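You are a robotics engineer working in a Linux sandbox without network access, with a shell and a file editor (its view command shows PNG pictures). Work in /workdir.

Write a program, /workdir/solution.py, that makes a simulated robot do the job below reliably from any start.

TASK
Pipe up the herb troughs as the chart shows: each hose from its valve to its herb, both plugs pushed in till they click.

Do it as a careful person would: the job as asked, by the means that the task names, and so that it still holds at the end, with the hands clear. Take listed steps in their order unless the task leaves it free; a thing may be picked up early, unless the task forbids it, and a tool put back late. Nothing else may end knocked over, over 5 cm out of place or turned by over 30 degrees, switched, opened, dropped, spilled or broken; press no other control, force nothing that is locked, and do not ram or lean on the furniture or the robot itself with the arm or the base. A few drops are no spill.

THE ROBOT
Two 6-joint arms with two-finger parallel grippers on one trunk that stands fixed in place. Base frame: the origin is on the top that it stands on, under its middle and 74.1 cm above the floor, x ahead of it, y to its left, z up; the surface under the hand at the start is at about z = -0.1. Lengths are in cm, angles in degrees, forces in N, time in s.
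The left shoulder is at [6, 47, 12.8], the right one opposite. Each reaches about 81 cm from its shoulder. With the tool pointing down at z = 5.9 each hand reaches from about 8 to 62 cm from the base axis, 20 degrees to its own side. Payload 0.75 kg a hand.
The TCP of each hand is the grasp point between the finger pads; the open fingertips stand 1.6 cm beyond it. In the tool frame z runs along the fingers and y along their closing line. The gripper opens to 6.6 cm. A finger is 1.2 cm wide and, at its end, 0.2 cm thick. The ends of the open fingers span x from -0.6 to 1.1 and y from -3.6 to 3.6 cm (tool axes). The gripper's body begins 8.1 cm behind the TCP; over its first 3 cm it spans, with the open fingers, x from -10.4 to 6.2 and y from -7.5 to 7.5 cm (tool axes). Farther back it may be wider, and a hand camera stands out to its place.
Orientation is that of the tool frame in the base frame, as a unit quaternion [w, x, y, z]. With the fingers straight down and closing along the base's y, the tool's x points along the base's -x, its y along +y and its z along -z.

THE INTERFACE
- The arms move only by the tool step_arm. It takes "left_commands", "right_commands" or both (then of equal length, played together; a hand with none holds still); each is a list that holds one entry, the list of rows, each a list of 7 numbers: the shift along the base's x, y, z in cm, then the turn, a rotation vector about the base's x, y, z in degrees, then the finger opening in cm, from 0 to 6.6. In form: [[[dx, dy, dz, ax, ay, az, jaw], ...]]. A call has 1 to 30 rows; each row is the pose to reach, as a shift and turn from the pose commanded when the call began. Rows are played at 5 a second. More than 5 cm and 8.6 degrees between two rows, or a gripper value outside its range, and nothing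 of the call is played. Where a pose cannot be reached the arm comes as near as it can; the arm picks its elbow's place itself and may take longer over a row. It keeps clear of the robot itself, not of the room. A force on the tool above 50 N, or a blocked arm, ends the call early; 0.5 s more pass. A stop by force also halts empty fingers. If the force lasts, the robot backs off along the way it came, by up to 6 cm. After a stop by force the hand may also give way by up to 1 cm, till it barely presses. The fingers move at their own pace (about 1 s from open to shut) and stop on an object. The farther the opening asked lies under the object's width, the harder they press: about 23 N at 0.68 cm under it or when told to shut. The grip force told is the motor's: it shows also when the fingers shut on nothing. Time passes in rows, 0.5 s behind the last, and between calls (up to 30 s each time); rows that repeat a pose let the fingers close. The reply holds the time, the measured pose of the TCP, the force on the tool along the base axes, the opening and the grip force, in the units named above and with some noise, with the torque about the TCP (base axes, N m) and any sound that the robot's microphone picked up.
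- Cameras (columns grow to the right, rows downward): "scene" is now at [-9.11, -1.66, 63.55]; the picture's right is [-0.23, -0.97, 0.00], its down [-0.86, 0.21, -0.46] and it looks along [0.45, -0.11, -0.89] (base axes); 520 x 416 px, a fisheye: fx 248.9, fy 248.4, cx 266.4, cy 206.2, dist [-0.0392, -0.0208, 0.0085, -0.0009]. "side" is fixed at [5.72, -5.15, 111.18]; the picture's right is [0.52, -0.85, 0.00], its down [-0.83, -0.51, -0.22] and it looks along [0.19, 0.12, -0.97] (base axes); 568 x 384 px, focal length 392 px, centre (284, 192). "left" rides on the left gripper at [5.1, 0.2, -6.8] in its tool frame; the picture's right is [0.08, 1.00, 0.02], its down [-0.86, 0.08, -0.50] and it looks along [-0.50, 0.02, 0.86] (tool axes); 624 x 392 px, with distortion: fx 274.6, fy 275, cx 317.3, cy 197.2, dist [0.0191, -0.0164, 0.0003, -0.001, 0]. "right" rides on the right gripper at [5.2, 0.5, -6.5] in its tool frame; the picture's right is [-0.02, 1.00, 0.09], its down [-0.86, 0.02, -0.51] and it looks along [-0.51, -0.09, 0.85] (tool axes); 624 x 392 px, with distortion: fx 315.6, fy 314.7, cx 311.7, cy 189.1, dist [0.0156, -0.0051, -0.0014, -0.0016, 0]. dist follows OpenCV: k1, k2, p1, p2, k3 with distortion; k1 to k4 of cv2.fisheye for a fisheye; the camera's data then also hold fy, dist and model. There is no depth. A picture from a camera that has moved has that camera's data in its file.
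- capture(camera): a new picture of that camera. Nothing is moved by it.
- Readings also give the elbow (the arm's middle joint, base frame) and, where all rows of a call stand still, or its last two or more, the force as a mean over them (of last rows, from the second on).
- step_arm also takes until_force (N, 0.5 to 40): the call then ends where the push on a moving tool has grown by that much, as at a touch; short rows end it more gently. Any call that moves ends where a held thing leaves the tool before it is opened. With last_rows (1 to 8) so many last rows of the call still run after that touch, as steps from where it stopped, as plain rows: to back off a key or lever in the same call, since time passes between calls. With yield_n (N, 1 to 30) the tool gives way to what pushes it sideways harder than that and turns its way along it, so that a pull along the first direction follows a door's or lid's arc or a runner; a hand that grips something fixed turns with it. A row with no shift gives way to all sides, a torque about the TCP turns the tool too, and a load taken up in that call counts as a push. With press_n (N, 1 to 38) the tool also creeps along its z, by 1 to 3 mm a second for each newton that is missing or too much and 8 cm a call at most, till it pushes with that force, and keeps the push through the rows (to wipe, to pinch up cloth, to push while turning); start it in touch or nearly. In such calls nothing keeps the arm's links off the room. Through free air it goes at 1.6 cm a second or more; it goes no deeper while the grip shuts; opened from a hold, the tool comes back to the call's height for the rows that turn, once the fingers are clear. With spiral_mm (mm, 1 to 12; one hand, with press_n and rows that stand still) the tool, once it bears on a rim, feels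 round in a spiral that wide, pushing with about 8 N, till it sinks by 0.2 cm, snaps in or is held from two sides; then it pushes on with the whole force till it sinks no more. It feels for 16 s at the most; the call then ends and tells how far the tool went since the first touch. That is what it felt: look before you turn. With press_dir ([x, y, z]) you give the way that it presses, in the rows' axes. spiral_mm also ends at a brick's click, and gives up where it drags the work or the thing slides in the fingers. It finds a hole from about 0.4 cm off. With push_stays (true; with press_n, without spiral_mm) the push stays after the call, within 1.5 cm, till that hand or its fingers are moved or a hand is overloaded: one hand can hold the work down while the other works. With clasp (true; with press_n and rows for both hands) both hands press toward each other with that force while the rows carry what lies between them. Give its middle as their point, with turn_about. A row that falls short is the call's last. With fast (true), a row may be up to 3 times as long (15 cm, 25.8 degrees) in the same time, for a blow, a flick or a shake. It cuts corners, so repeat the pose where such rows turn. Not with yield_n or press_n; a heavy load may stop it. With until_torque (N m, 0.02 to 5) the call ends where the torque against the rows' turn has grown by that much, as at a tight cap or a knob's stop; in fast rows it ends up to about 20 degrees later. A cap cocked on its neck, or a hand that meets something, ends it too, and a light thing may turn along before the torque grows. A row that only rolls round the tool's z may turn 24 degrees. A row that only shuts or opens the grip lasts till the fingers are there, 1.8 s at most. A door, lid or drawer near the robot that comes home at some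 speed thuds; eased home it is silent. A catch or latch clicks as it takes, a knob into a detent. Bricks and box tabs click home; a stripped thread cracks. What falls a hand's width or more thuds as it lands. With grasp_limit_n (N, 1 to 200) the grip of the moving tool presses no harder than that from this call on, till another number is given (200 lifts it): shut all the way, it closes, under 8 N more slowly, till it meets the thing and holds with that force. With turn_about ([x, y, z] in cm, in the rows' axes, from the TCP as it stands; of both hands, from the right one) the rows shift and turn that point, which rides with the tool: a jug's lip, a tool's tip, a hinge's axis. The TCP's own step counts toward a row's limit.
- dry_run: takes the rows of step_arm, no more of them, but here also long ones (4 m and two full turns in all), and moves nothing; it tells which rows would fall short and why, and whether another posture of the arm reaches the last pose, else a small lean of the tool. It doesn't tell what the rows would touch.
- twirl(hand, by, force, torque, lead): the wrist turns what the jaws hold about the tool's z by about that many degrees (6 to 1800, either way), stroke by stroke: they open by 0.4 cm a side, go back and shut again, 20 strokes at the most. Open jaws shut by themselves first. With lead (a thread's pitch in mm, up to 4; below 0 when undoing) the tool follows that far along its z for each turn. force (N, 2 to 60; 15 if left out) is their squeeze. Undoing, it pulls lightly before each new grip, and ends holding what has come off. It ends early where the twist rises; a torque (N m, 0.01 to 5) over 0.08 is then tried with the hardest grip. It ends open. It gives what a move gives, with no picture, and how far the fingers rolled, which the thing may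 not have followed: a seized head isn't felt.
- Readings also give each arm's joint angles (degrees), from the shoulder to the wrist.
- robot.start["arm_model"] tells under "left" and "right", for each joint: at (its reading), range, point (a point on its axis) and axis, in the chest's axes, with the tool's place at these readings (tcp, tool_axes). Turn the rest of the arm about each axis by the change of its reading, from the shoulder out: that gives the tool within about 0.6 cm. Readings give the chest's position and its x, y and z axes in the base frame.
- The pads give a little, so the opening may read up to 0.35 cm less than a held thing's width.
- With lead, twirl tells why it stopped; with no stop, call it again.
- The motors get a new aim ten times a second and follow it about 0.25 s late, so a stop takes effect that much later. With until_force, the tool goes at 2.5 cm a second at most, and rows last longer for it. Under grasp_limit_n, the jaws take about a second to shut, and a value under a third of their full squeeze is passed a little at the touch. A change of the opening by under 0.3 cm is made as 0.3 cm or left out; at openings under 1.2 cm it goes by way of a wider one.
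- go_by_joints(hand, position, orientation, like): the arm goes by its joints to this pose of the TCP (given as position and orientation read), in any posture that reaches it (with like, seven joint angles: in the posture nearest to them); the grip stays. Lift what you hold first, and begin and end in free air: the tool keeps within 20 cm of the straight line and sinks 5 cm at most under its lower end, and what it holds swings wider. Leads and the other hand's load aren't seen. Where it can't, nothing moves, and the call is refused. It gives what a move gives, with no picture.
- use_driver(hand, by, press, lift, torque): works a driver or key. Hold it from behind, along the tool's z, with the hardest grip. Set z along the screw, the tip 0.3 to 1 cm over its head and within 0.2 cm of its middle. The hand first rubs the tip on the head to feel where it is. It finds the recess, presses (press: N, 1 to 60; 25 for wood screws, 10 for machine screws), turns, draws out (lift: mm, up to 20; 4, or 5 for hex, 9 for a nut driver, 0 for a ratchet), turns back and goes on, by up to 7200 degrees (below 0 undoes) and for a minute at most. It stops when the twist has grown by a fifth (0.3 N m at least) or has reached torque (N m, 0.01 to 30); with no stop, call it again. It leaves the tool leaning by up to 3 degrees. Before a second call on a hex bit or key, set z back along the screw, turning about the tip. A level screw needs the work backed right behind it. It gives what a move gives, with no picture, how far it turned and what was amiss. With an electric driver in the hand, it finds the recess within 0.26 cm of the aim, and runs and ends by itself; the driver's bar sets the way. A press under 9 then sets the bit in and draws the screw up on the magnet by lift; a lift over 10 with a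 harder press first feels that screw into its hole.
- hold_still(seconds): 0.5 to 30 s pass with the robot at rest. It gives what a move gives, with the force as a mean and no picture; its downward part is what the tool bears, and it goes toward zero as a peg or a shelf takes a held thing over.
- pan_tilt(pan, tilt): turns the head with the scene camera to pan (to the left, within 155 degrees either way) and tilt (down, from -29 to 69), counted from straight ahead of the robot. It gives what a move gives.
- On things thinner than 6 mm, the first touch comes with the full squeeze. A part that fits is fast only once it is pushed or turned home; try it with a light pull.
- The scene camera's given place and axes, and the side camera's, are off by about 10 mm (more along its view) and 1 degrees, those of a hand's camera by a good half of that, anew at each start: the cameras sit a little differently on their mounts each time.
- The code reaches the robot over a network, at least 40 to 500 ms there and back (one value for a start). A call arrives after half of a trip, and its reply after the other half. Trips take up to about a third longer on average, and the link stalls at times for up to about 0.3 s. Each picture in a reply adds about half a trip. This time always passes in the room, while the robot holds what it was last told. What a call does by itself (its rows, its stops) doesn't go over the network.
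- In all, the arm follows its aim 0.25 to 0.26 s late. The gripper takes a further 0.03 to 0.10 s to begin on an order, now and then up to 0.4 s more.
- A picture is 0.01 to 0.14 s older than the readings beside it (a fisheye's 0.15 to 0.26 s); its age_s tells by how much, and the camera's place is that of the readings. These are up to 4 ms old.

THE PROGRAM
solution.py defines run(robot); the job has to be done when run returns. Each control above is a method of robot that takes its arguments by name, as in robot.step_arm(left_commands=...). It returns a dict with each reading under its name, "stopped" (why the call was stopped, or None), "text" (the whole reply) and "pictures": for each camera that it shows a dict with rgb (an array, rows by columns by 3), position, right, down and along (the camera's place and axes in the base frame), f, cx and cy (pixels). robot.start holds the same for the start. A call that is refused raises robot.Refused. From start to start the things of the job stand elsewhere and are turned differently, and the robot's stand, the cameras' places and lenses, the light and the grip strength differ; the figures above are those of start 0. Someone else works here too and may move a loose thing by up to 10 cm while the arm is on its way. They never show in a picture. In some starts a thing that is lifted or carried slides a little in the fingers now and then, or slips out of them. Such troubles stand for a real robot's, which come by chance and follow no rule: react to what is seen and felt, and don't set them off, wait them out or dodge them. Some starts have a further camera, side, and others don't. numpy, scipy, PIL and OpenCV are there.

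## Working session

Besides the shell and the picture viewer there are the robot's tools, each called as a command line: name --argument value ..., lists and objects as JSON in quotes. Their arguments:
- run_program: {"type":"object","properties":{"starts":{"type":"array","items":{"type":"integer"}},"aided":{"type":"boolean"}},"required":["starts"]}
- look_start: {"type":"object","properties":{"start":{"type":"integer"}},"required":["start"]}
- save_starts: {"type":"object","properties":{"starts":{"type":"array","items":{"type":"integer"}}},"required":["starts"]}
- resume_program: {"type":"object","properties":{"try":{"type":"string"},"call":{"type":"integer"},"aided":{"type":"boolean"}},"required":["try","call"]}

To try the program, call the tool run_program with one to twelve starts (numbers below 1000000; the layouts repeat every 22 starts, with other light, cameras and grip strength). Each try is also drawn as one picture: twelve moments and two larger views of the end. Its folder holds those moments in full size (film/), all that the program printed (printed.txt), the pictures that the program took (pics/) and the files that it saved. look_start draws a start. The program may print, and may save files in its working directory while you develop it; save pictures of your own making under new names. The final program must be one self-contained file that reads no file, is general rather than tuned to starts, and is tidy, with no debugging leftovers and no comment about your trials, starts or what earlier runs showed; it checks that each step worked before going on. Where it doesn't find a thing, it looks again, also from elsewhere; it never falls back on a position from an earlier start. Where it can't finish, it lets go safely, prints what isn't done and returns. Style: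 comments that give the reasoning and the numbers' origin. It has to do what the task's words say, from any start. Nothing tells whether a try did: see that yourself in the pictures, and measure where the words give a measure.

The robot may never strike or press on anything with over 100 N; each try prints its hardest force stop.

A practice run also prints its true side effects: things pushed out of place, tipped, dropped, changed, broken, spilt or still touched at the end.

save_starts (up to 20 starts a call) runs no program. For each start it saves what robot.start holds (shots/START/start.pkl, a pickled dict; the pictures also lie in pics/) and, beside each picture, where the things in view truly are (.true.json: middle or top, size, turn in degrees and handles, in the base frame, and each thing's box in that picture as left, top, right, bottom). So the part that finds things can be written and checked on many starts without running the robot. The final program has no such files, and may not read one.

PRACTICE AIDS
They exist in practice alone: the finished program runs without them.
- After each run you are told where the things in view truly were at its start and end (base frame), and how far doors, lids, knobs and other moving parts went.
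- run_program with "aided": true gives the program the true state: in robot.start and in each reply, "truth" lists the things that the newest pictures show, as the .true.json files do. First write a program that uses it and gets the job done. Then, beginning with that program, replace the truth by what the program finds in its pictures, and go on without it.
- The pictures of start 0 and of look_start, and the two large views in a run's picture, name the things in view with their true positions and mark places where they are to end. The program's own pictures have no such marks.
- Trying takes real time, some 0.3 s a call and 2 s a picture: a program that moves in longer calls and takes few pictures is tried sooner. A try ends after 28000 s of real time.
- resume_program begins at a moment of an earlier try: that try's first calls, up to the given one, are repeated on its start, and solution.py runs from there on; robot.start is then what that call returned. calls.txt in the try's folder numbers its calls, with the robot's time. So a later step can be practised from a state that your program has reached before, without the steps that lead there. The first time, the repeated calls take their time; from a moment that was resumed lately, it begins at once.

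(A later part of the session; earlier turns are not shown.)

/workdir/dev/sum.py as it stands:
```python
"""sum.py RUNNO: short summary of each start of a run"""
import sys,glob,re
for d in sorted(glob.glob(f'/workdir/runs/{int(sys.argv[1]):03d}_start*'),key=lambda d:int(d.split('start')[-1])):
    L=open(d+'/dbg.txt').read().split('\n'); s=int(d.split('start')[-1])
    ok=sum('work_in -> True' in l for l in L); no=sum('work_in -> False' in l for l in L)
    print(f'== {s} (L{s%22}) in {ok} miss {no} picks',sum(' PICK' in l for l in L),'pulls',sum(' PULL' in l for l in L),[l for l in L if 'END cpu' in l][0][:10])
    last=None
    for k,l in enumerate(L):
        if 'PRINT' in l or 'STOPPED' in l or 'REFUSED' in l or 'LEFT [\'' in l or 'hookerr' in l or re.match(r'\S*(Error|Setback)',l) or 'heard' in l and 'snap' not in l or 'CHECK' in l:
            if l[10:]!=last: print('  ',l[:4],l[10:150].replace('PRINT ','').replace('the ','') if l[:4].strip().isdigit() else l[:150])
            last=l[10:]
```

View /workdir/view/a.png

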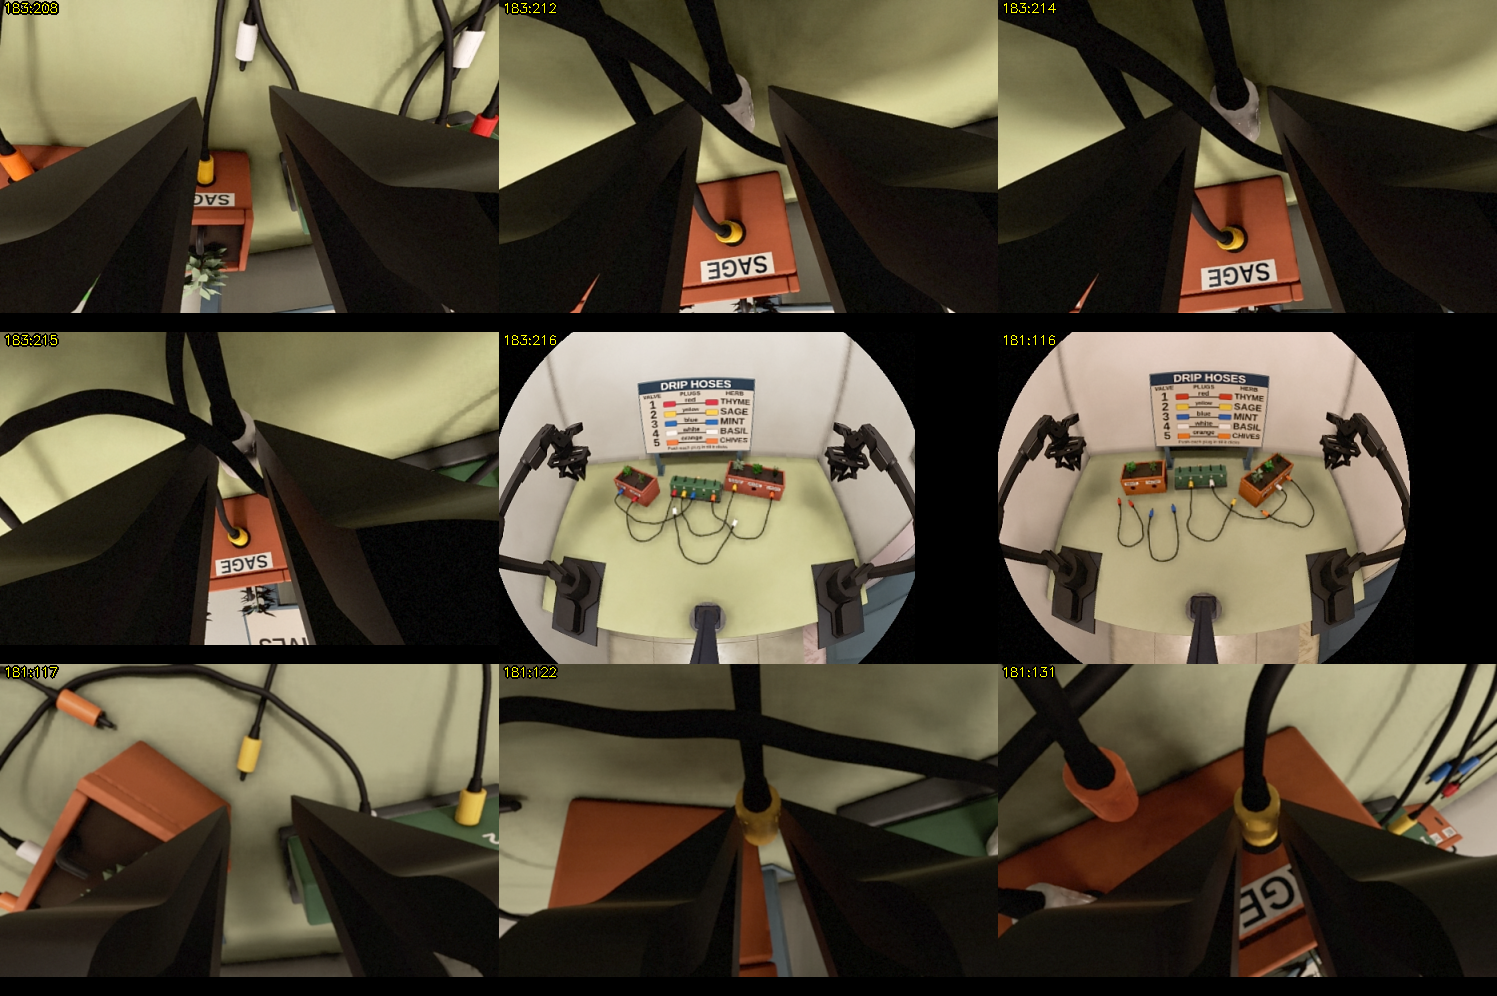

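run_program --starts '[188,189,190,191,192,193,194,195,196,197,213,217]'

```text
start 188: the program ran to its end; ended at 1329 s after 728 calls; force stops 0; side effects: none; picture: runs/062_start188/film.png
truly, at the start (base frame, cm): drip hose with red plugs middle [27.3, 43.0, -0.5]; red hose plug middle [39.4, 41.3, -0.1], turned -128.0 degrees; red hose plug middle [35.5, 33.0, -0.1], turned -117.0 degrees; drip hose with blue plugs middle [21.6, 15.5, -0.5]; blue hose plug middle [33.4, 19.8, -0.1], turned -93.0 degrees; blue hose plug middle [33.3, 9.4, -0.1], turned -96.0 degrees; drip hose with yellow plugs middle [20.2, -8.5, -0.1]; yellow hose plug middle [27.5, 2.4, -0.1], turned -51.0 degrees; yellow hose plug middle [31.2, -6.6, 0.2], turned -74.0 degrees; drip hose with white plugs middle [19.5, -17.1, -0.4]; white hose plug middle [31.9, -13.3, -0.1], turned -97.0 degrees; white hose plug middle [30.6, -23.8, -0.1], turned -97.0 degrees; drip hose with orange plugs middle [18.1, -25.8, -0.4]; orange hose plug middle [29.5, -20.5, -0.1], turned -90.0 degrees; orange hose plug middle [30.2, -28.9, -0.1], turned -76.0 degrees; valve block middle [50.6, -2.2, 4.0], turned -89.0 degrees
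truly, at the end (base frame, cm): drip hose with red plugs middle [32.9, 11.4, 1.5]; red hose plug middle [44.0, 19.8, 3.8], turned -82.0 degrees; red hose plug middle [44.3, 5.5, 3.8], turned -88.0 degrees; drip hose with blue plugs middle [34.7, 12.0, 2.4]; blue hose plug middle [42.7, 28.4, 3.8], turned -80.0 degrees; blue hose plug middle [44.5, -2.3, 3.9], turned -90.0 degrees; drip hose with yellow plugs middle [34.0, -13.4, 2.7]; yellow hose plug middle [44.4, 1.5, 3.8], turned -85.0 degrees; yellow hose plug middle [37.6, -24.9, 3.8], turned -83.0 degrees; drip hose with white plugs middle [33.1, -19.0, 1.7]; white hose plug middle [44.6, -6.3, 3.8], turned -88.0 degrees; white hose plug middle [38.9, -32.6, 3.8], turned -82.0 degrees; drip hose with orange plugs middle [33.9, -25.1, 2.5]; orange hose plug middle [44.7, -10.3, 3.8], turned -87.0 degrees; orange hose plug middle [40.2, -40.4, 3.8], turned -82.0 degrees; long herb trough middle [45.0, -31.6, 5.9], turned -80.0 degrees

start 189: the program ran to its end; ended at 1488 s after 813 calls; force stops 0; side effects: none; picture: runs/062_start189/film.png
truly, at the start (base frame, cm): drip hose with red plugs middle [10.7, 23.1, -0.4]; red hose plug middle [23.5, 28.6, 0.0], turned -84.0 degrees; red hose plug middle [21.0, 16.4, 0.0], turned -85.0 degrees; drip hose with blue plugs middle [12.8, 2.9, -0.4]; blue hose plug middle [21.2, 14.7, 0.0], turned -65.0 degrees; blue hose plug middle [26.3, -2.9, 0.0], turned -81.0 degrees; drip hose with yellow plugs middle [20.6, 0.9, -0.2]; yellow hose plug middle [35.8, 0.0, 0.0], turned -103.0 degrees; yellow hose plug middle [21.6, -13.6, 0.0], turned -139.0 degrees; drip hose with white plugs middle [19.4, -11.9, -0.4]; white hose plug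 middle [30.9, -6.1, 0.0], turned -87.0 degrees; white hose plug middle [31.4, -16.5, 0.0], turned -87.0 degrees; drip hose with orange plugs middle [22.3, -26.0, -0.4]; orange hose plug middle [31.5, -30.3, 0.0], turned -145.0 degrees; orange hose plug middle [31.0, -36.2, 0.0], turned -123.0 degrees; valve block middle [43.4, 5.7, 4.0], turned -81.0 degrees
truly, at the end (base frame, cm): drip hose with red plugs middle [25.6, 18.3, 1.5]; red hose plug middle [37.5, 23.3, 3.8], turned -92.0 degrees; red hose plug middle [36.4, 12.2, 3.8], turned -81.0 degrees; drip hose with blue plugs middle [28.0, 18.0, 2.5]; blue hose plug middle [37.8, 31.7, 3.8], turned -90.0 degrees; blue hose plug middle [37.6, 4.7, 3.8], turned -83.0 degrees; drip hose with yellow plugs middle [31.7, -10.1, 2.1]; yellow hose plug middle [37.1, 8.3, 3.8], turned -79.0 degrees; yellow hose plug middle [39.5, -22.4, 3.8], turned -38.0 degrees; drip hose with white plugs middle [35.1, -15.4, 1.6]; white hose plug middle [38.2, 0.9, 3.8], turned -77.0 degrees; white hose plug middle [45.6, -27.0, 3.8], turned -37.0 degrees; drip hose with orange plugs middle [38.6, -20.6, 3.6]; orange hose plug middle [38.8, -2.9, 3.8], turned -79.0 degrees; orange hose plug middle [51.5, -31.5, 3.8], turned -39.0 degrees; short herb trough middle [43.6, 27.3, 5.6], turned -92.0 degrees

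start 190: the program ran to its end; ended at 1435 s after 791 calls; force stops 0; side effects: none; picture: runs/062_start190/film.png
truly, at the start (base frame, cm): drip hose with red plugs middle [18.5, 21.7, 0.2]; red hose plug middle [29.6, 26.9, 0.6], turned -91.0 degrees; red hose plug middle [30.8, 15.8, 0.6], turned -96.0 degrees; drip hose with blue plugs middle [19.2, 4.6, 0.3]; blue hose plug middle [29.2, 11.3, 0.6], turned -81.0 degrees; blue hose plug middle [31.8, 4.2, 0.6], turned -70.0 degrees; drip hose with yellow plugs middle [23.2, -0.3, 0.2]; yellow hose plug middle [34.4, 5.9, 0.6], turned -85.0 degrees; yellow hose plug middle [35.3, -4.5, 0.6], turned -85.0 degrees; drip hose with white plugs middle [24.7, -19.5, 0.2]; white hose plug middle [35.9, -11.5, 0.6], turned -71.0 degrees; white hose plug middle [35.7, -20.3, 0.6], turned -64.0 degrees; drip hose with orange plugs middle [18.4, -24.8, 0.3]; orange hose plug middle [26.4, -16.5, 0.6], turned -79.0 degrees; orange hose plug middle [32.4, -25.1, 0.6], turned -72.0 degrees; valve block middle [48.5, -2.1, 4.5], turned -102.0 degrees
truly, at the end (base frame, cm): drip hose with red plugs middle [34.6, 13.8, 2.2]; red hose plug middle [47.5, 19.7, 4.4], turned -74.0 degrees; drip hose with blue plugs middle [34.4, 13.4, 2.1]; blue hose plug middle [45.1, 27.8, 4.4], turned -72.0 degrees; blue hose plug middle [42.8, -0.9, 4.4], turned -104.0 degrees; drip hose with yellow plugs middle [33.7, -10.1, 2.0]; yellow hose plug middle [43.5, 2.7, 4.4], turned -100.0 degrees; yellow hose plug middle [43.1, -23.4, 4.4], turned -82.0 degrees; drip hose with white plugs middle [33.9, -19.2, 2.0]; white hose plug middle [41.9, -4.7, 4.4], turned -100.0 degrees; white hose plug middle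 [44.4, -30.8, 4.4], turned -81.0 degrees; drip hose with orange plugs middle [35.0, -23.8, 3.0]; orange hose plug middle [41.2, -8.3, 4.4], turned -101.0 degrees; orange hose plug middle [45.7, -38.3, 4.4], turned -82.0 degrees; long herb trough middle [50.3, -29.8, 6.4], turned -80.0 degrees; short herb trough middle [52.0, 25.5, 6.1], turned -73.0 degrees

start 191: the program ran to its end; ended at 2666 s after 1300 calls; force stops 0; side effects: drip orange hose a is still touched; picture: runs/062_start191/film.png
truly, at the start (base frame, cm): drip hose with red plugs middle [12.6, 23.4, 0.3]; red hose plug middle [20.6, 34.6, 0.5], turned -55.0 degrees; red hose plug middle [24.5, 24.2, 0.6], turned -56.0 degrees; drip hose with blue plugs middle [23.2, 23.7, 0.2]; blue hose plug middle [34.3, 30.1, 0.5], turned -84.0 degrees; blue hose plug middle [35.4, 19.8, 0.5], turned -84.0 degrees; drip hose with yellow plugs middle [23.7, 11.6, 0.2]; yellow hose plug middle [36.6, 12.1, 0.5], turned -113.0 degrees; yellow hose plug middle [33.3, 4.8, 0.5], turned -96.0 degrees; drip hose with white plugs middle [21.5, -14.1, 0.2]; white hose plug middle [31.1, -5.0, 0.5], turned -68.0 degrees; white hose plug middle [33.6, -14.3, 0.5], turned -65.0 degrees; drip hose with orange plugs middle [26.8, -36.7, 0.2]; orange hose plug middle [33.7, -29.4, 0.5], turned -69.0 degrees; orange hose plug middle [37.5, -29.4, 0.5], turned -40.0 degrees; short herb trough middle [48.3, 29.3, 6.0], turned -41.0 degrees
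truly, at the end (base frame, cm): drip hose with red plugs middle [35.3, 13.8, 2.2]; red hose plug middle [47.4, 22.1, 4.2], turned -43.0 degrees; red hose plug middle [43.3, 11.7, 4.3], turned -63.0 degrees; drip hose with blue plugs middle [34.2, 12.4, 2.4]; blue hose plug middle [41.1, 27.6, 4.2], turned -42.0 degrees; blue hose plug middle [46.5, 5.2, 4.3], turned -66.0 degrees; drip hose with yellow plugs middle [32.7, -5.8, 2.1]; yellow hose plug middle [44.9, 8.4, 4.2], turned -63.0 degrees; yellow hose plug middle [39.0, -16.8, 4.2], turned -61.0 degrees; drip hose with white plugs middle [21.6, -14.0, 0.2]; white hose plug middle [30.8, -4.0, 0.5], turned -61.0 degrees; white hose plug middle [33.6, -14.3, 0.5], turned -64.0 degrees; drip hose with orange plugs middle [38.5, -17.9, 3.8]; orange hose plug middle [48.9, -2.1, 4.4], turned -64.0 degrees; valve block middle [51.8, 7.7, 4.4], turned -64.0 degrees; long herb trough middle [47.8, -20.2, 6.2], turned -59.0 degrees

start 192: the program ran to its end; ended at 1385 s after 760 calls; force stops 0; side effects: none; picture: runs/062_start192/film.png
truly, at the start (base frame, cm): drip hose with red plugs middle [13.7, 22.2, 0.0]; red hose plug middle [23.8, 31.0, 0.3], turned -85.0 degrees; red hose plug middle [26.3, 16.3, 0.4], turned -75.0 degrees; drip hose with blue plugs middle [23.3, 20.5, -0.1]; blue hose plug middle [37.4, 21.7, 0.3], turned -108.0 degrees; blue hose plug middle [29.9, 8.8, 0.3], turned -122.0 degrees; drip hose with yellow plugs middle [21.7, -7.1, -0.1]; yellow hose plug middle [34.2, -4.2, 0.3], turned -101.0 degrees; yellow hose plug middle [32.3, -14.4, 0.3], turned -101.0 degrees; drip hose with white plugs middle [22.8, -21.7, 0.5]; white hose plug middle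 [28.7, -8.9, 0.4], turned -50.0 degrees; white hose plug middle [36.9, -22.8, 0.3], turned -67.0 degrees; drip hose with orange plugs middle [19.3, -27.9, 0.0]; orange hose plug middle [29.8, -30.0, 0.3], turned -118.0 degrees; orange hose plug middle [30.7, -31.9, 0.3], turned -92.0 degrees; short herb trough middle [49.6, 24.6, 5.9], turned -87.0 degrees
truly, at the end (base frame, cm): drip hose with red plugs middle [31.4, 12.9, 2.0]; red hose plug middle [43.8, 20.1, 4.2], turned -88.0 degrees; red hose plug middle [41.3, 4.2, 4.1], turned -87.0 degrees; drip hose with blue plugs middle [34.2, 12.6, 2.6]; blue hose plug middle [43.4, 28.5, 4.1], turned -85.0 degrees; blue hose plug middle [41.6, -3.2, 4.1], turned -90.0 degrees; drip hose with yellow plugs middle [29.6, -10.7, 1.6]; yellow hose plug middle [41.5, 0.4, 4.1], turned -87.0 degrees; yellow hose plug middle [38.7, -22.0, 4.1], turned -91.0 degrees; drip hose with white plugs middle [30.9, -18.2, 3.4]; white hose plug middle [41.8, -7.2, 4.1], turned 95.0 degrees; white hose plug middle [38.8, -29.5, 4.1], turned 90.0 degrees; drip hose with orange plugs middle [30.7, -23.5, 1.9]; orange hose plug middle [42.0, -10.9, 4.1], turned -86.0 degrees; orange hose plug middle [39.1, -37.0, 4.1], turned -91.0 degrees; long herb trough middle [44.8, -29.5, 6.1], turned -89.0 degrees

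start 193: the program ran to its end; ended at 1392 s after 776 calls; force stops 0; side effects: none; picture: runs/062_start193/film.png
truly, at the start (base frame, cm): drip hose with red plugs middle [28.3, 36.8, 0.2]; red hose plug middle [39.2, 34.3, 0.5], turned -133.0 degrees; red hose plug middle [37.5, 27.8, 0.5], turned -114.0 degrees; drip hose with blue plugs middle [30.0, 14.5, 0.2]; blue hose plug middle [36.2, 25.6, 0.5], turned -62.0 degrees; blue hose plug middle [44.8, 12.9, 0.5], turned -79.0 degrees; drip hose with yellow plugs middle [26.6, -2.3, 0.2]; yellow hose plug middle [34.9, 7.6, 0.5], turned -64.0 degrees; yellow hose plug middle [39.4, -1.8, 0.5], turned -64.0 degrees; drip hose with white plugs middle [20.5, -4.3, 0.3]; white hose plug middle [32.9, -1.2, 0.6], turned -98.0 degrees; white hose plug middle [30.9, -12.6, 0.5], turned -109.0 degrees; drip hose with orange plugs middle [18.2, -15.6, 0.2]; orange hose plug middle [29.5, -15.1, 0.5], turned -120.0 degrees; orange hose plug middle [29.0, -23.4, 0.5], turned -103.0 degrees; long herb trough middle [44.3, -24.7, 6.3], turned -88.0 degrees
truly, at the end (base frame, cm): drip hose with red plugs middle [43.6, 16.0, 2.2]; red hose plug middle [45.5, 22.2, 4.3], turned -108.0 degrees; red hose plug middle [59.9, 9.4, 4.3], turned -137.0 degrees; drip hose with blue plugs middle [42.4, 18.6, 1.8]; blue hose plug middle [48.3, 30.1, 4.3], turned -108.0 degrees; blue hose plug middle [54.3, 4.5, 4.3], turned -140.0 degrees; drip hose with yellow plugs middle [41.4, -1.6, 3.2]; yellow hose plug middle [57.1, 6.9, 4.3], turned -136.0 degrees; yellow hose plug middle [38.2, -17.4, 4.3], turned -91.0 degrees; drip hose with white plugs middle [38.2, -8.3, 2.6]; white hose plug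 middle [51.5, 2.0, 4.3], turned -136.0 degrees; white hose plug middle [38.4, -24.8, 4.3], turned -90.0 degrees; drip hose with orange plugs middle [38.2, -14.3, 3.3]; orange hose plug middle [48.6, -0.5, 4.3], turned -136.0 degrees; orange hose plug middle [38.7, -32.3, 4.3], turned -91.0 degrees; long herb trough middle [44.3, -24.7, 6.3], turned -88.0 degrees

start 194: the program ran to its end; ended at 1710 s after 785 calls; force stops 0; side effects: none; picture: runs/062_start194/film.png
truly, at the start (base frame, cm): drip hose with red plugs middle [26.0, 20.9, 0.2]; red hose plug middle [34.4, 32.1, 0.4], turned -60.0 degrees; red hose plug middle [39.6, 15.9, 0.4], turned -94.0 degrees; drip hose with blue plugs middle [18.5, 13.3, 0.0]; blue hose plug middle [28.1, 22.2, 0.4], turned -73.0 degrees; blue hose plug middle [29.9, 14.0, 0.4], turned -43.0 degrees; drip hose with yellow plugs middle [24.1, -6.6, 0.0]; yellow hose plug middle [31.0, 4.6, 0.4], turned -59.0 degrees; yellow hose plug middle [38.7, -9.4, 0.4], turned -84.0 degrees; drip hose with white plugs middle [21.6, -19.1, 0.0]; white hose plug middle [31.1, -11.4, 0.4], turned -77.0 degrees; white hose plug middle [33.2, -16.9, 0.4], turned -50.0 degrees; drip hose with orange plugs middle [28.9, -28.4, 0.2]; orange hose plug middle [40.5, -24.3, 0.4], turned -101.0 degrees; orange hose plug middle [40.5, -36.3, 0.4], turned -105.0 degrees; short herb trough middle [46.2, 30.5, 6.1], turned -69.0 degrees
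truly, at the end (base frame, cm): drip hose with red plugs middle [31.1, 14.8, 2.0]; red hose plug middle [42.1, 24.2, 4.3], turned -69.0 degrees; red hose plug middle [42.2, 9.9, 4.2], turned -86.0 degrees; drip hose with blue plugs middle [31.8, 15.8, 2.4]; blue hose plug middle [39.0, 32.3, 4.2], turned -68.0 degrees; blue hose plug middle [42.7, 2.3, 4.3], turned -88.0 degrees; drip hose with yellow plugs middle [34.2, -5.9, 1.9]; yellow hose plug middle [42.5, 6.0, 4.2], turned -84.0 degrees; yellow hose plug middle [47.0, -16.3, 4.2], turned -96.0 degrees; drip hose with white plugs middle [34.1, -13.5, 1.9]; white hose plug middle [43.0, -1.7, 4.2], turned -84.0 degrees; white hose plug middle [46.4, -24.0, 4.2], turned -96.0 degrees; drip hose with orange plugs middle [34.4, -19.0, 2.2]; orange hose plug middle [43.3, -5.5, 4.3], turned -84.0 degrees; orange hose plug middle [45.7, -31.6, 4.3], turned -97.0 degrees; short herb trough middle [46.2, 30.5, 6.1], turned -69.0 degrees

start 195: the program ran to its end; ended at 1814 s after 851 calls; force stops 0; side effects: none; picture: runs/062_start195/film.png
truly, at the start (base frame, cm): drip hose with red plugs middle [24.1, 28.1, 0.0]; red hose plug middle [36.4, 35.6, 0.4], turned -77.0 degrees; red hose plug middle [34.9, 22.6, 0.4], turned -82.0 degrees; drip hose with blue plugs middle [32.3, 5.2, 0.0]; blue hose plug middle [43.2, 10.9, 0.4], turned -81.0 degrees; blue hose plug middle [45.0, 1.4, 0.4], turned -89.0 degrees; drip hose with yellow plugs middle [28.1, -5.1, 0.0]; yellow hose plug middle [40.0, 0.0, 0.4], turned -88.0 degrees; yellow hose plug middle [39.8, -10.4, 0.4], turned -91.0 degrees; drip hose with white plugs middle [22.7, -9.5, 0.2]; white hose plug middle [33.3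, -4.7, 0.4], turned -97.0 degrees; white hose plug middle [35.5, -13.9, 0.4], turned -88.0 degrees; drip hose with orange plugs middle [24.0, -30.7, 0.0]; orange hose plug middle [35.3, -24.8, 0.4], turned -93.0 degrees; orange hose plug middle [36.1, -38.3, 0.4], turned -100.0 degrees; long herb trough middle [51.0, -23.2, 6.2], turned -110.0 degrees
truly, at the end (base frame, cm): drip hose with red plugs middle [40.6, 10.7, 2.2]; red hose plug middle [49.5, 26.6, 4.2], turned -60.0 degrees; red hose plug middle [48.9, 2.3, 4.2], turned -39.0 degrees; drip hose with blue plugs middle [46.3, 13.4, 4.3]; blue hose plug middle [45.3, 34.0, 4.2], turned -58.0 degrees; blue hose plug middle [54.9, -2.3, 4.3], turned -41.0 degrees; drip hose with yellow plugs middle [39.6, -6.9, 1.8]; yellow hose plug middle [51.9, 0.0, 4.2], turned -38.0 degrees; yellow hose plug middle [48.0, -14.0, 4.2], turned -110.0 degrees; drip hose with white plugs middle [42.7, -10.6, 2.3]; white hose plug middle [58.0, -4.6, 4.2], turned -39.0 degrees; white hose plug middle [45.3, -21.1, 4.2], turned -110.0 degrees; drip hose with orange plugs middle [44.3, -14.4, 3.3]; orange hose plug middle [60.9, -7.0, 4.2], turned -40.0 degrees; orange hose plug middle [42.8, -28.2, 4.2], turned -112.0 degrees; short herb trough middle [52.6, 33.3, 6.0], turned -61.0 degrees

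start 196: the program ran to its end; ended at 1385 s after 755 calls; force stops 0; side effects: none; picture: runs/062_start196/film.png
truly, at the start (base frame, cm): drip hose with red plugs middle [20.5, 19.0, -0.4]; red hose plug middle [29.2, 29.4, 0.0], turned -63.0 degrees; red hose plug middle [33.2, 18.9, 0.0], turned -65.0 degrees; drip hose with blue plugs middle [18.1, -4.9, -0.2]; blue hose plug middle [25.4, 5.4, 0.0], turned -64.0 degrees; blue hose plug middle [31.9, -4.8, 0.0], turned -65.0 degrees; drip hose with yellow plugs middle [23.6, -3.8, -0.4]; yellow hose plug middle [37.0, -0.6, 0.0], turned -92.0 degrees; yellow hose plug middle [33.4, -10.1, 0.0], turned -83.0 degrees; drip hose with white plugs middle [21.3, -25.1, -0.4]; white hose plug middle [28.0, -15.7, 0.0], turned -55.0 degrees; white hose plug middle [34.3, -21.7, 0.0], turned -57.0 degrees; drip hose with orange plugs middle [26.9, -36.4, -0.4]; orange hose plug middle [37.6, -35.3, 0.0], turned -112.0 degrees; orange hose plug middle [39.3, -39.5, 0.0], turned -86.0 degrees; valve block middle [47.4, 1.0, 4.2], turned -82.0 degrees
truly, at the end (base frame, cm): drip hose with red plugs middle [31.8, 16.0, 1.6]; red hose plug middle [45.6, 21.7, 3.9], turned -95.0 degrees; red hose plug middle [40.1, 8.0, 4.0], turned -83.0 degrees; drip hose with blue plugs middle [35.4, 15.8, 2.4]; blue hose plug middle [46.5, 30.5, 4.0], turned -93.0 degrees; blue hose plug middle [41.3, 0.2, 4.0], turned -84.0 degrees; drip hose with yellow plugs middle [31.8, -11.8, 1.4]; yellow hose plug middle [40.8, 4.0, 4.0], turned -80.0 degrees; yellow hose plug middle [40.3, -25.8, 4.0], turned -78.0 degrees; drip hose with white plugs middle [33.0, -19.7, 2.3]; white hose plug middle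 [41.8, -3.9, 4.0], turned -80.0 degrees; white hose plug middle [42.2, -33.5, 4.0], turned -78.0 degrees; drip hose with orange plugs middle [35.5, -25.5, 3.0]; orange hose plug middle [42.4, -7.8, 4.0], turned -80.0 degrees; orange hose plug middle [44.1, -41.2, 4.0], turned -78.0 degrees; long herb trough middle [48.3, -32.1, 6.1], turned -76.0 degrees

start 197: the program ran to its end; ended at 3253 s after 1300 calls; force stops 1, the hardest at 50 N; side effects: drip yellow hose a is still touched; picture: runs/062_start197/film.png
truly, at the start (base frame, cm): drip hose with red plugs middle [24.2, 20.2, -0.6]; red hose plug middle [31.4, 30.8, -0.2], turned -55.0 degrees; red hose plug middle [37.4, 20.9, -0.2], turned -65.0 degrees; drip hose with blue plugs middle [21.4, 2.1, -0.4]; blue hose plug middle [28.0, 13.1, -0.2], turned -60.0 degrees; blue hose plug middle [35.9, 0.7, -0.2], turned -77.0 degrees; drip hose with yellow plugs middle [32.1, 2.3, -0.6]; yellow hose plug middle [45.4, 3.7, -0.2], turned -104.0 degrees; yellow hose plug middle [41.4, -5.1, -0.2], turned -103.0 degrees; drip hose with white plugs middle [27.7, -15.3, -0.6]; white hose plug middle [33.5, -5.3, -0.2], turned -52.0 degrees; white hose plug middle [40.6, -11.8, -0.2], turned -58.0 degrees; drip hose with orange plugs middle [21.6, -28.9, -0.6]; orange hose plug middle [34.1, -22.7, -0.2], turned -88.0 degrees; orange hose plug middle [32.5, -36.0, -0.2], turned -94.0 degrees; long herb trough middle [50.5, -29.5, 5.4], turned -96.0 degrees
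truly, at the end (base frame, cm): drip hose with red plugs middle [24.2, 20.2, -0.6]; red hose plug middle [31.4, 30.8, -0.2], turned -55.0 degrees; red hose plug middle [37.4, 20.9, -0.2], turned -65.0 degrees; drip hose with blue plugs middle [25.9, -1.1, -0.6]; blue hose plug middle [41.4, -4.2, -0.2], turned -81.0 degrees; drip hose with yellow plugs middle [43.2, -7.1, 1.2]; yellow hose plug middle [59.1, 1.4, 3.5], turned -91.0 degrees; yellow hose plug middle [45.9, -21.3, 3.5], turned -99.0 degrees; drip hose with white plugs middle [43.1, -14.3, 1.1]; white hose plug middle [59.2, -6.0, 3.5], turned -90.0 degrees; white hose plug middle [44.9, -28.7, 3.5], turned -99.0 degrees; drip hose with orange plugs middle [43.2, -20.4, 1.2]; orange hose plug middle [59.0, -9.7, 3.5], turned -90.0 degrees; orange hose plug middle [44.1, -36.0, 3.5], turned -99.0 degrees; valve block middle [65.2, -2.5, 3.6], turned -92.0 degrees; short herb trough middle [57.3, 25.8, 5.2], turned -120.0 degrees

start 213: the program ran to its end; ended at 1540 s after 841 calls; force stops 0; side effects: none; picture: runs/062_start213/film.png
truly, at the start (base frame, cm): drip hose with red plugs middle [12.7, 23.4, 0.3]; red hose plug middle [20.6, 34.6, 0.5], turned -56.0 degrees; red hose plug middle [25.4, 23.3, 0.6], turned -65.0 degrees; drip hose with blue plugs middle [23.2, 23.7, 0.2]; blue hose plug middle [34.3, 30.1, 0.5], turned -84.0 degrees; blue hose plug middle [35.4, 19.8, 0.5], turned -84.0 degrees; drip hose with yellow plugs middle [23.8, 11.6, 0.2]; yellow hose plug middle [36.7, 12.1, 0.5], turned -113.0 degrees; yellow hose plug middle [33.4, 4.7, 0.5], turned -97.0 degrees; drip hose with white plugs middle [21.5, -14.2, 0.2]; white hose plug middle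 [31.0, -5.2, 0.5], turned -69.0 degrees; white hose plug middle [33.6, -14.2, 0.5], turned -64.0 degrees; drip hose with orange plugs middle [26.8, -36.7, 0.2]; orange hose plug middle [33.7, -29.2, 0.5], turned -68.0 degrees; orange hose plug middle [37.4, -29.5, 0.5], turned -39.0 degrees; long herb trough middle [47.8, -20.2, 6.2], turned -59.0 degrees
truly, at the end (base frame, cm): drip hose with red plugs middle [34.3, 12.5, 2.2]; red hose plug middle [47.4, 22.1, 4.2], turned -43.0 degrees; red hose plug middle [40.1, 11.0, 4.3], turned -46.0 degrees; drip hose with blue plugs middle [34.2, 11.6, 2.2]; blue hose plug middle [41.1, 27.6, 4.2], turned -43.0 degrees; drip hose with yellow plugs middle [32.7, -5.8, 1.7]; yellow hose plug middle [42.6, 8.3, 4.2], turned -46.0 degrees; yellow hose plug middle [39.0, -16.8, 4.3], turned -60.0 degrees; drip hose with white plugs middle [36.4, -12.5, 2.0]; white hose plug middle [47.7, 2.8, 4.2], turned -47.0 degrees; white hose plug middle [42.7, -23.2, 4.3], turned -61.0 degrees; drip hose with orange plugs middle [40.0, -16.8, 3.2]; orange hose plug middle [50.3, 0.2, 4.3], turned -45.0 degrees; orange hose plug middle [46.5, -29.5, 4.3], turned -62.0 degrees; short herb trough middle [48.1, 29.3, 6.0], turned -41.0 degrees; long herb trough middle [47.8, -20.2, 6.2], turned -59.0 degrees

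start 217: the program ran to its end; ended at 1379 s after 786 calls; force stops 0; side effects: none; picture: runs/062_start217/film.png
truly, at the start (base frame, cm): drip hose with red plugs middle [23.8, 28.2, 0.0]; red hose plug middle [36.5, 35.7, 0.4], turned -77.0 degrees; red hose plug middle [34.2, 22.8, 0.4], turned -78.0 degrees; drip hose with blue plugs middle [31.8, 4.9, 0.0]; blue hose plug middle [42.1, 10.0, 0.4], turned -84.0 degrees; blue hose plug middle [45.0, 1.3, 0.4], turned -90.0 degrees; drip hose with yellow plugs middle [28.1, -5.1, 0.0]; yellow hose plug middle [40.0, 0.0, 0.4], turned -88.0 degrees; yellow hose plug middle [39.8, -10.4, 0.4], turned -91.0 degrees; drip hose with white plugs middle [23.0, -9.5, 0.2]; white hose plug middle [32.2, -5.7, 0.4], turned -108.0 degrees; white hose plug middle [36.8, -15.1, 0.4], turned -97.0 degrees; drip hose with orange plugs middle [24.0, -30.7, 0.0]; orange hose plug middle [35.3, -24.8, 0.4], turned -94.0 degrees; orange hose plug middle [36.1, -38.3, 0.4], turned -100.0 degrees; short herb trough middle [52.6, 33.4, 6.0], turned -63.0 degrees
truly, at the end (base frame, cm): drip hose with red plugs middle [41.9, 13.8, 2.4]; red hose plug middle [49.3, 26.8, 4.2], turned -63.0 degrees; red hose plug middle [48.4, 2.8, 4.2], turned -46.0 degrees; drip hose with blue plugs middle [45.4, 13.5, 3.3]; blue hose plug middle [45.4, 34.3, 4.2], turned -59.0 degrees; blue hose plug middle [53.7, -2.5, 4.2], turned -49.0 degrees; drip hose with yellow plugs middle [39.0, -6.5, 1.8]; yellow hose plug middle [51.1, 0.1, 4.2], turned -46.0 degrees; yellow hose plug middle [48.0, -14.0, 4.2], turned -110.0 degrees; drip hose with white plugs middle [41.4, -11.0, 2.2]; white hose plug middle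 [56.5, -5.2, 4.2], turned -47.0 degrees; white hose plug middle [45.4, -21.1, 4.2], turned -110.0 degrees; drip hose with orange plugs middle [42.6, -14.4, 3.0]; orange hose plug middle [59.1, -7.9, 4.2], turned -48.0 degrees; orange hose plug middle [42.8, -28.2, 4.2], turned -110.0 degrees; short herb trough middle [52.6, 33.4, 6.0], turned -63.0 degrees
```

```bash
cd /workdir; python3 dev/sum.py 062 | grep -v "CHECK draw" | cut -c1-200; python3 dev/ins2.py 062 | cut -c1-200
```

```text
== 188 (L12) in 10 miss 0 picks 10 pulls 2  728  1329
    728  All hoses are connected.
== 189 (L13) in 10 miss 0 picks 11 pulls 2  813  1487
    611  white plug at long trough: plug has slid in fingers
    813  All hoses are connected.
== 190 (L14) in 10 miss 0 picks 10 pulls 2  791  1435
    791  All hoses are connected.
== 191 (L15) in 7 miss 6 picks 9 pulls 0 1301  2666
     48  CHECK shift [  0.   -3.5 -17. ] [  0.   -3.5 -17. ] left 1.00 25
     74  CHECK shifted [0.89 0.16 8.89] 
   1184  orange plug at valve block: plug does not go in
   Runt RuntimeError: call cap
== 192 (L16) in 10 miss 0 picks 11 pulls 1  760  1385
    760  All hoses are connected.
== 193 (L17) in 10 miss 0 picks 10 pulls 1  776  1392
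     50  CHECK shift [ 0.  -3.5 17. ] [ 0.  -3.5 17. ] right -1.00 25
     77  CHECK shifted [ 0.69 -0.15 -5.74] 
    535     heard thud
    721  CHECK shift [-0. -0.  0.] [  0.21   3.55 -24.43] right -1.00 25
    748  CHECK shifted [0.18 0.66 3.81] 
    776  All hoses are connected.
== 194 (L18) in 10 miss 0 picks 10 pulls 1  785  1709
    785  All hoses are connected.
== 195 (L19) in 10 miss 0 picks 10 pulls 1  851  1814
     48  CHECK shift [ -3.5   3.5 -34. ] [ -3.5   3.5 -34. ] left 1.00 25
     76  CHECK shifted [0.58 0.23 5.84] 
    795  CHECK shift [-0.  0. -0.] [ 2.69 -3.78 40.31] left 1.00 25
    823  CHECK shifted [ 0.31 -0.95  1.29] 
    851  All hoses are connected.
== 196 (L20) in 10 miss 0 picks 10 pulls 2  755  1385
    755  All hoses are connected.
== 197 (L21) in 11 miss 4 picks 15 pulls 2 1301  3252
    251  yellow plug at valve block: plug does not go in
    375   CONNECT orange plug at valve block -7.62 CHECK reseat
    402   CONNECT orange plug at valve block -7.62 CHECK reseat
    433   CONNECT orange plug at valve block -7.62 CHECK reseat
    510  orange plug at long trough: fingers do not get round plug
    830  STOPPED stopped in row 24 (right hand): force on tool passed its limit at 50 N (readings are from after stop); commande
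    830  white plug at valve block: right arm stopped in row 24 (right hand): force on tool passed its limit at 50 N (
    833  white plug at valve block: plug is stuck short of click
    836   CONNECT white plug at valve block -3.81 CHECK reseat
    838  CHECK depth white plug at valve block 0.49
    903   CONNECT white plug at valve block -3.81 CHECK reseat
    928   CONNECT white plug at valve block -3.81 CHECK reseat
    955   CONNECT white plug at valve block -3.81 CHECK reseat
   Runt RuntimeError: call cap
== 213 (L15) in 10 miss 0 picks 12 pulls 2  841  1540
     50  CHECK shift [  0.   -3.5 -17. ] [  0.   -3.5 -17. ] left 1.00 25
     75  CHECK shifted [-0.24 -1.01  2.76] 
    615  white plug at long trough: another hose has got between fingers
    730  white plug at valve block: fingers do not get round plug
    789  CHECK shift [ 0. -0. -0.] [-0.43  2.23 20.13] left 1.00 15
    813  CHECK shifted [ 0.07  0.16 -5.07] 
    841  All hoses are connected.
== 217 (L19) in 10 miss 0 picks 11 pulls 1  786  1379
     50  CHECK shift [ -3.5   3.5 -34. ] [ -3.5   3.5 -34. ] left 1.00 25
     77  CHECK shifted [-0.74 -0.28 -3.23] 
    732  CHECK shift [-0.  0. -0.] [ 2.8  -3.96 30.72] left 1.00 25
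    758  CHECK shifted [ 0.91 -0.18  8.93] 
    786  All hoses are connected.
062 188 L12 l: w5/2 o8/2 y7/2 | s: b6/2 r10/2 | v: w7/2 o8/2 y6/2 b8/2 r10/3
062 189 L13 l: y7/2 o5/2 w6/2 | s: r8/2 b8/2 | v: r11/3 y7/2 b10/2 o11/2 w7/2
062 190 L14 l: y7/2 w8/2 o4/2 | s: b14/3 r10/2 | v: b7/2 r13/2 y9/2 w7/2 o9/3
062 191 L15 l: y8/2 o9/2 | s: b12/2 r10/2 | v: y60/3! y20/3d3 b19/4d3 r57/4d3 o6/2! o11/2! o13/2! o9/3d2! o5/2d2!
062 192 L16 l: o5/2 y6/2 w5/2 | s: b7/2 r10/2 | v: o6/2 y12/3 w10/2 b10/2 r11/2
062 193 L17 l: o8/2 w7/2 y8/2 | s: b13/3 r7/2 | v: o8/2d2 w6/2 b6/2 r9/2 y9/2
062 194 L18 l: y11/2 o8/2 w10/2 | s: r12/2 b10/3 | v: r10/2 y13/3 o5/2 w6/2 b12/4
062 195 L19 l: o4/2 y12/3 w10/3 | s: b8/2 r6/2 | v: o16/3d2 y16/4d2 w8/2d3 b9/2d2 r11/3d2
062 196 L20 l: y6/2 o10/2 w11/2 | s: b6/2 r7/2 | v: y11/2 b11/2 o7/2 w11/2 r12/3
062 197 L21 l: o8/2 w12/4 y16/5d2 | s:  | v: y23/6d3! y15/4d2! y23/3d2! o22/4d3 w42/6d3! w10/4 y45/6d3!
062 213 L15 l: y7/2 o7/2 w9/2 | s: b6/2 r10/2 | v: y10/2 b10/2 r8/2 o8/2 w5/2
062 217 L19 l: o10/2 w7/2 y8/2 | s: b6/2 r8/2 | v: o5/2 w4/2 b6/2 y8/2 r10/2
```

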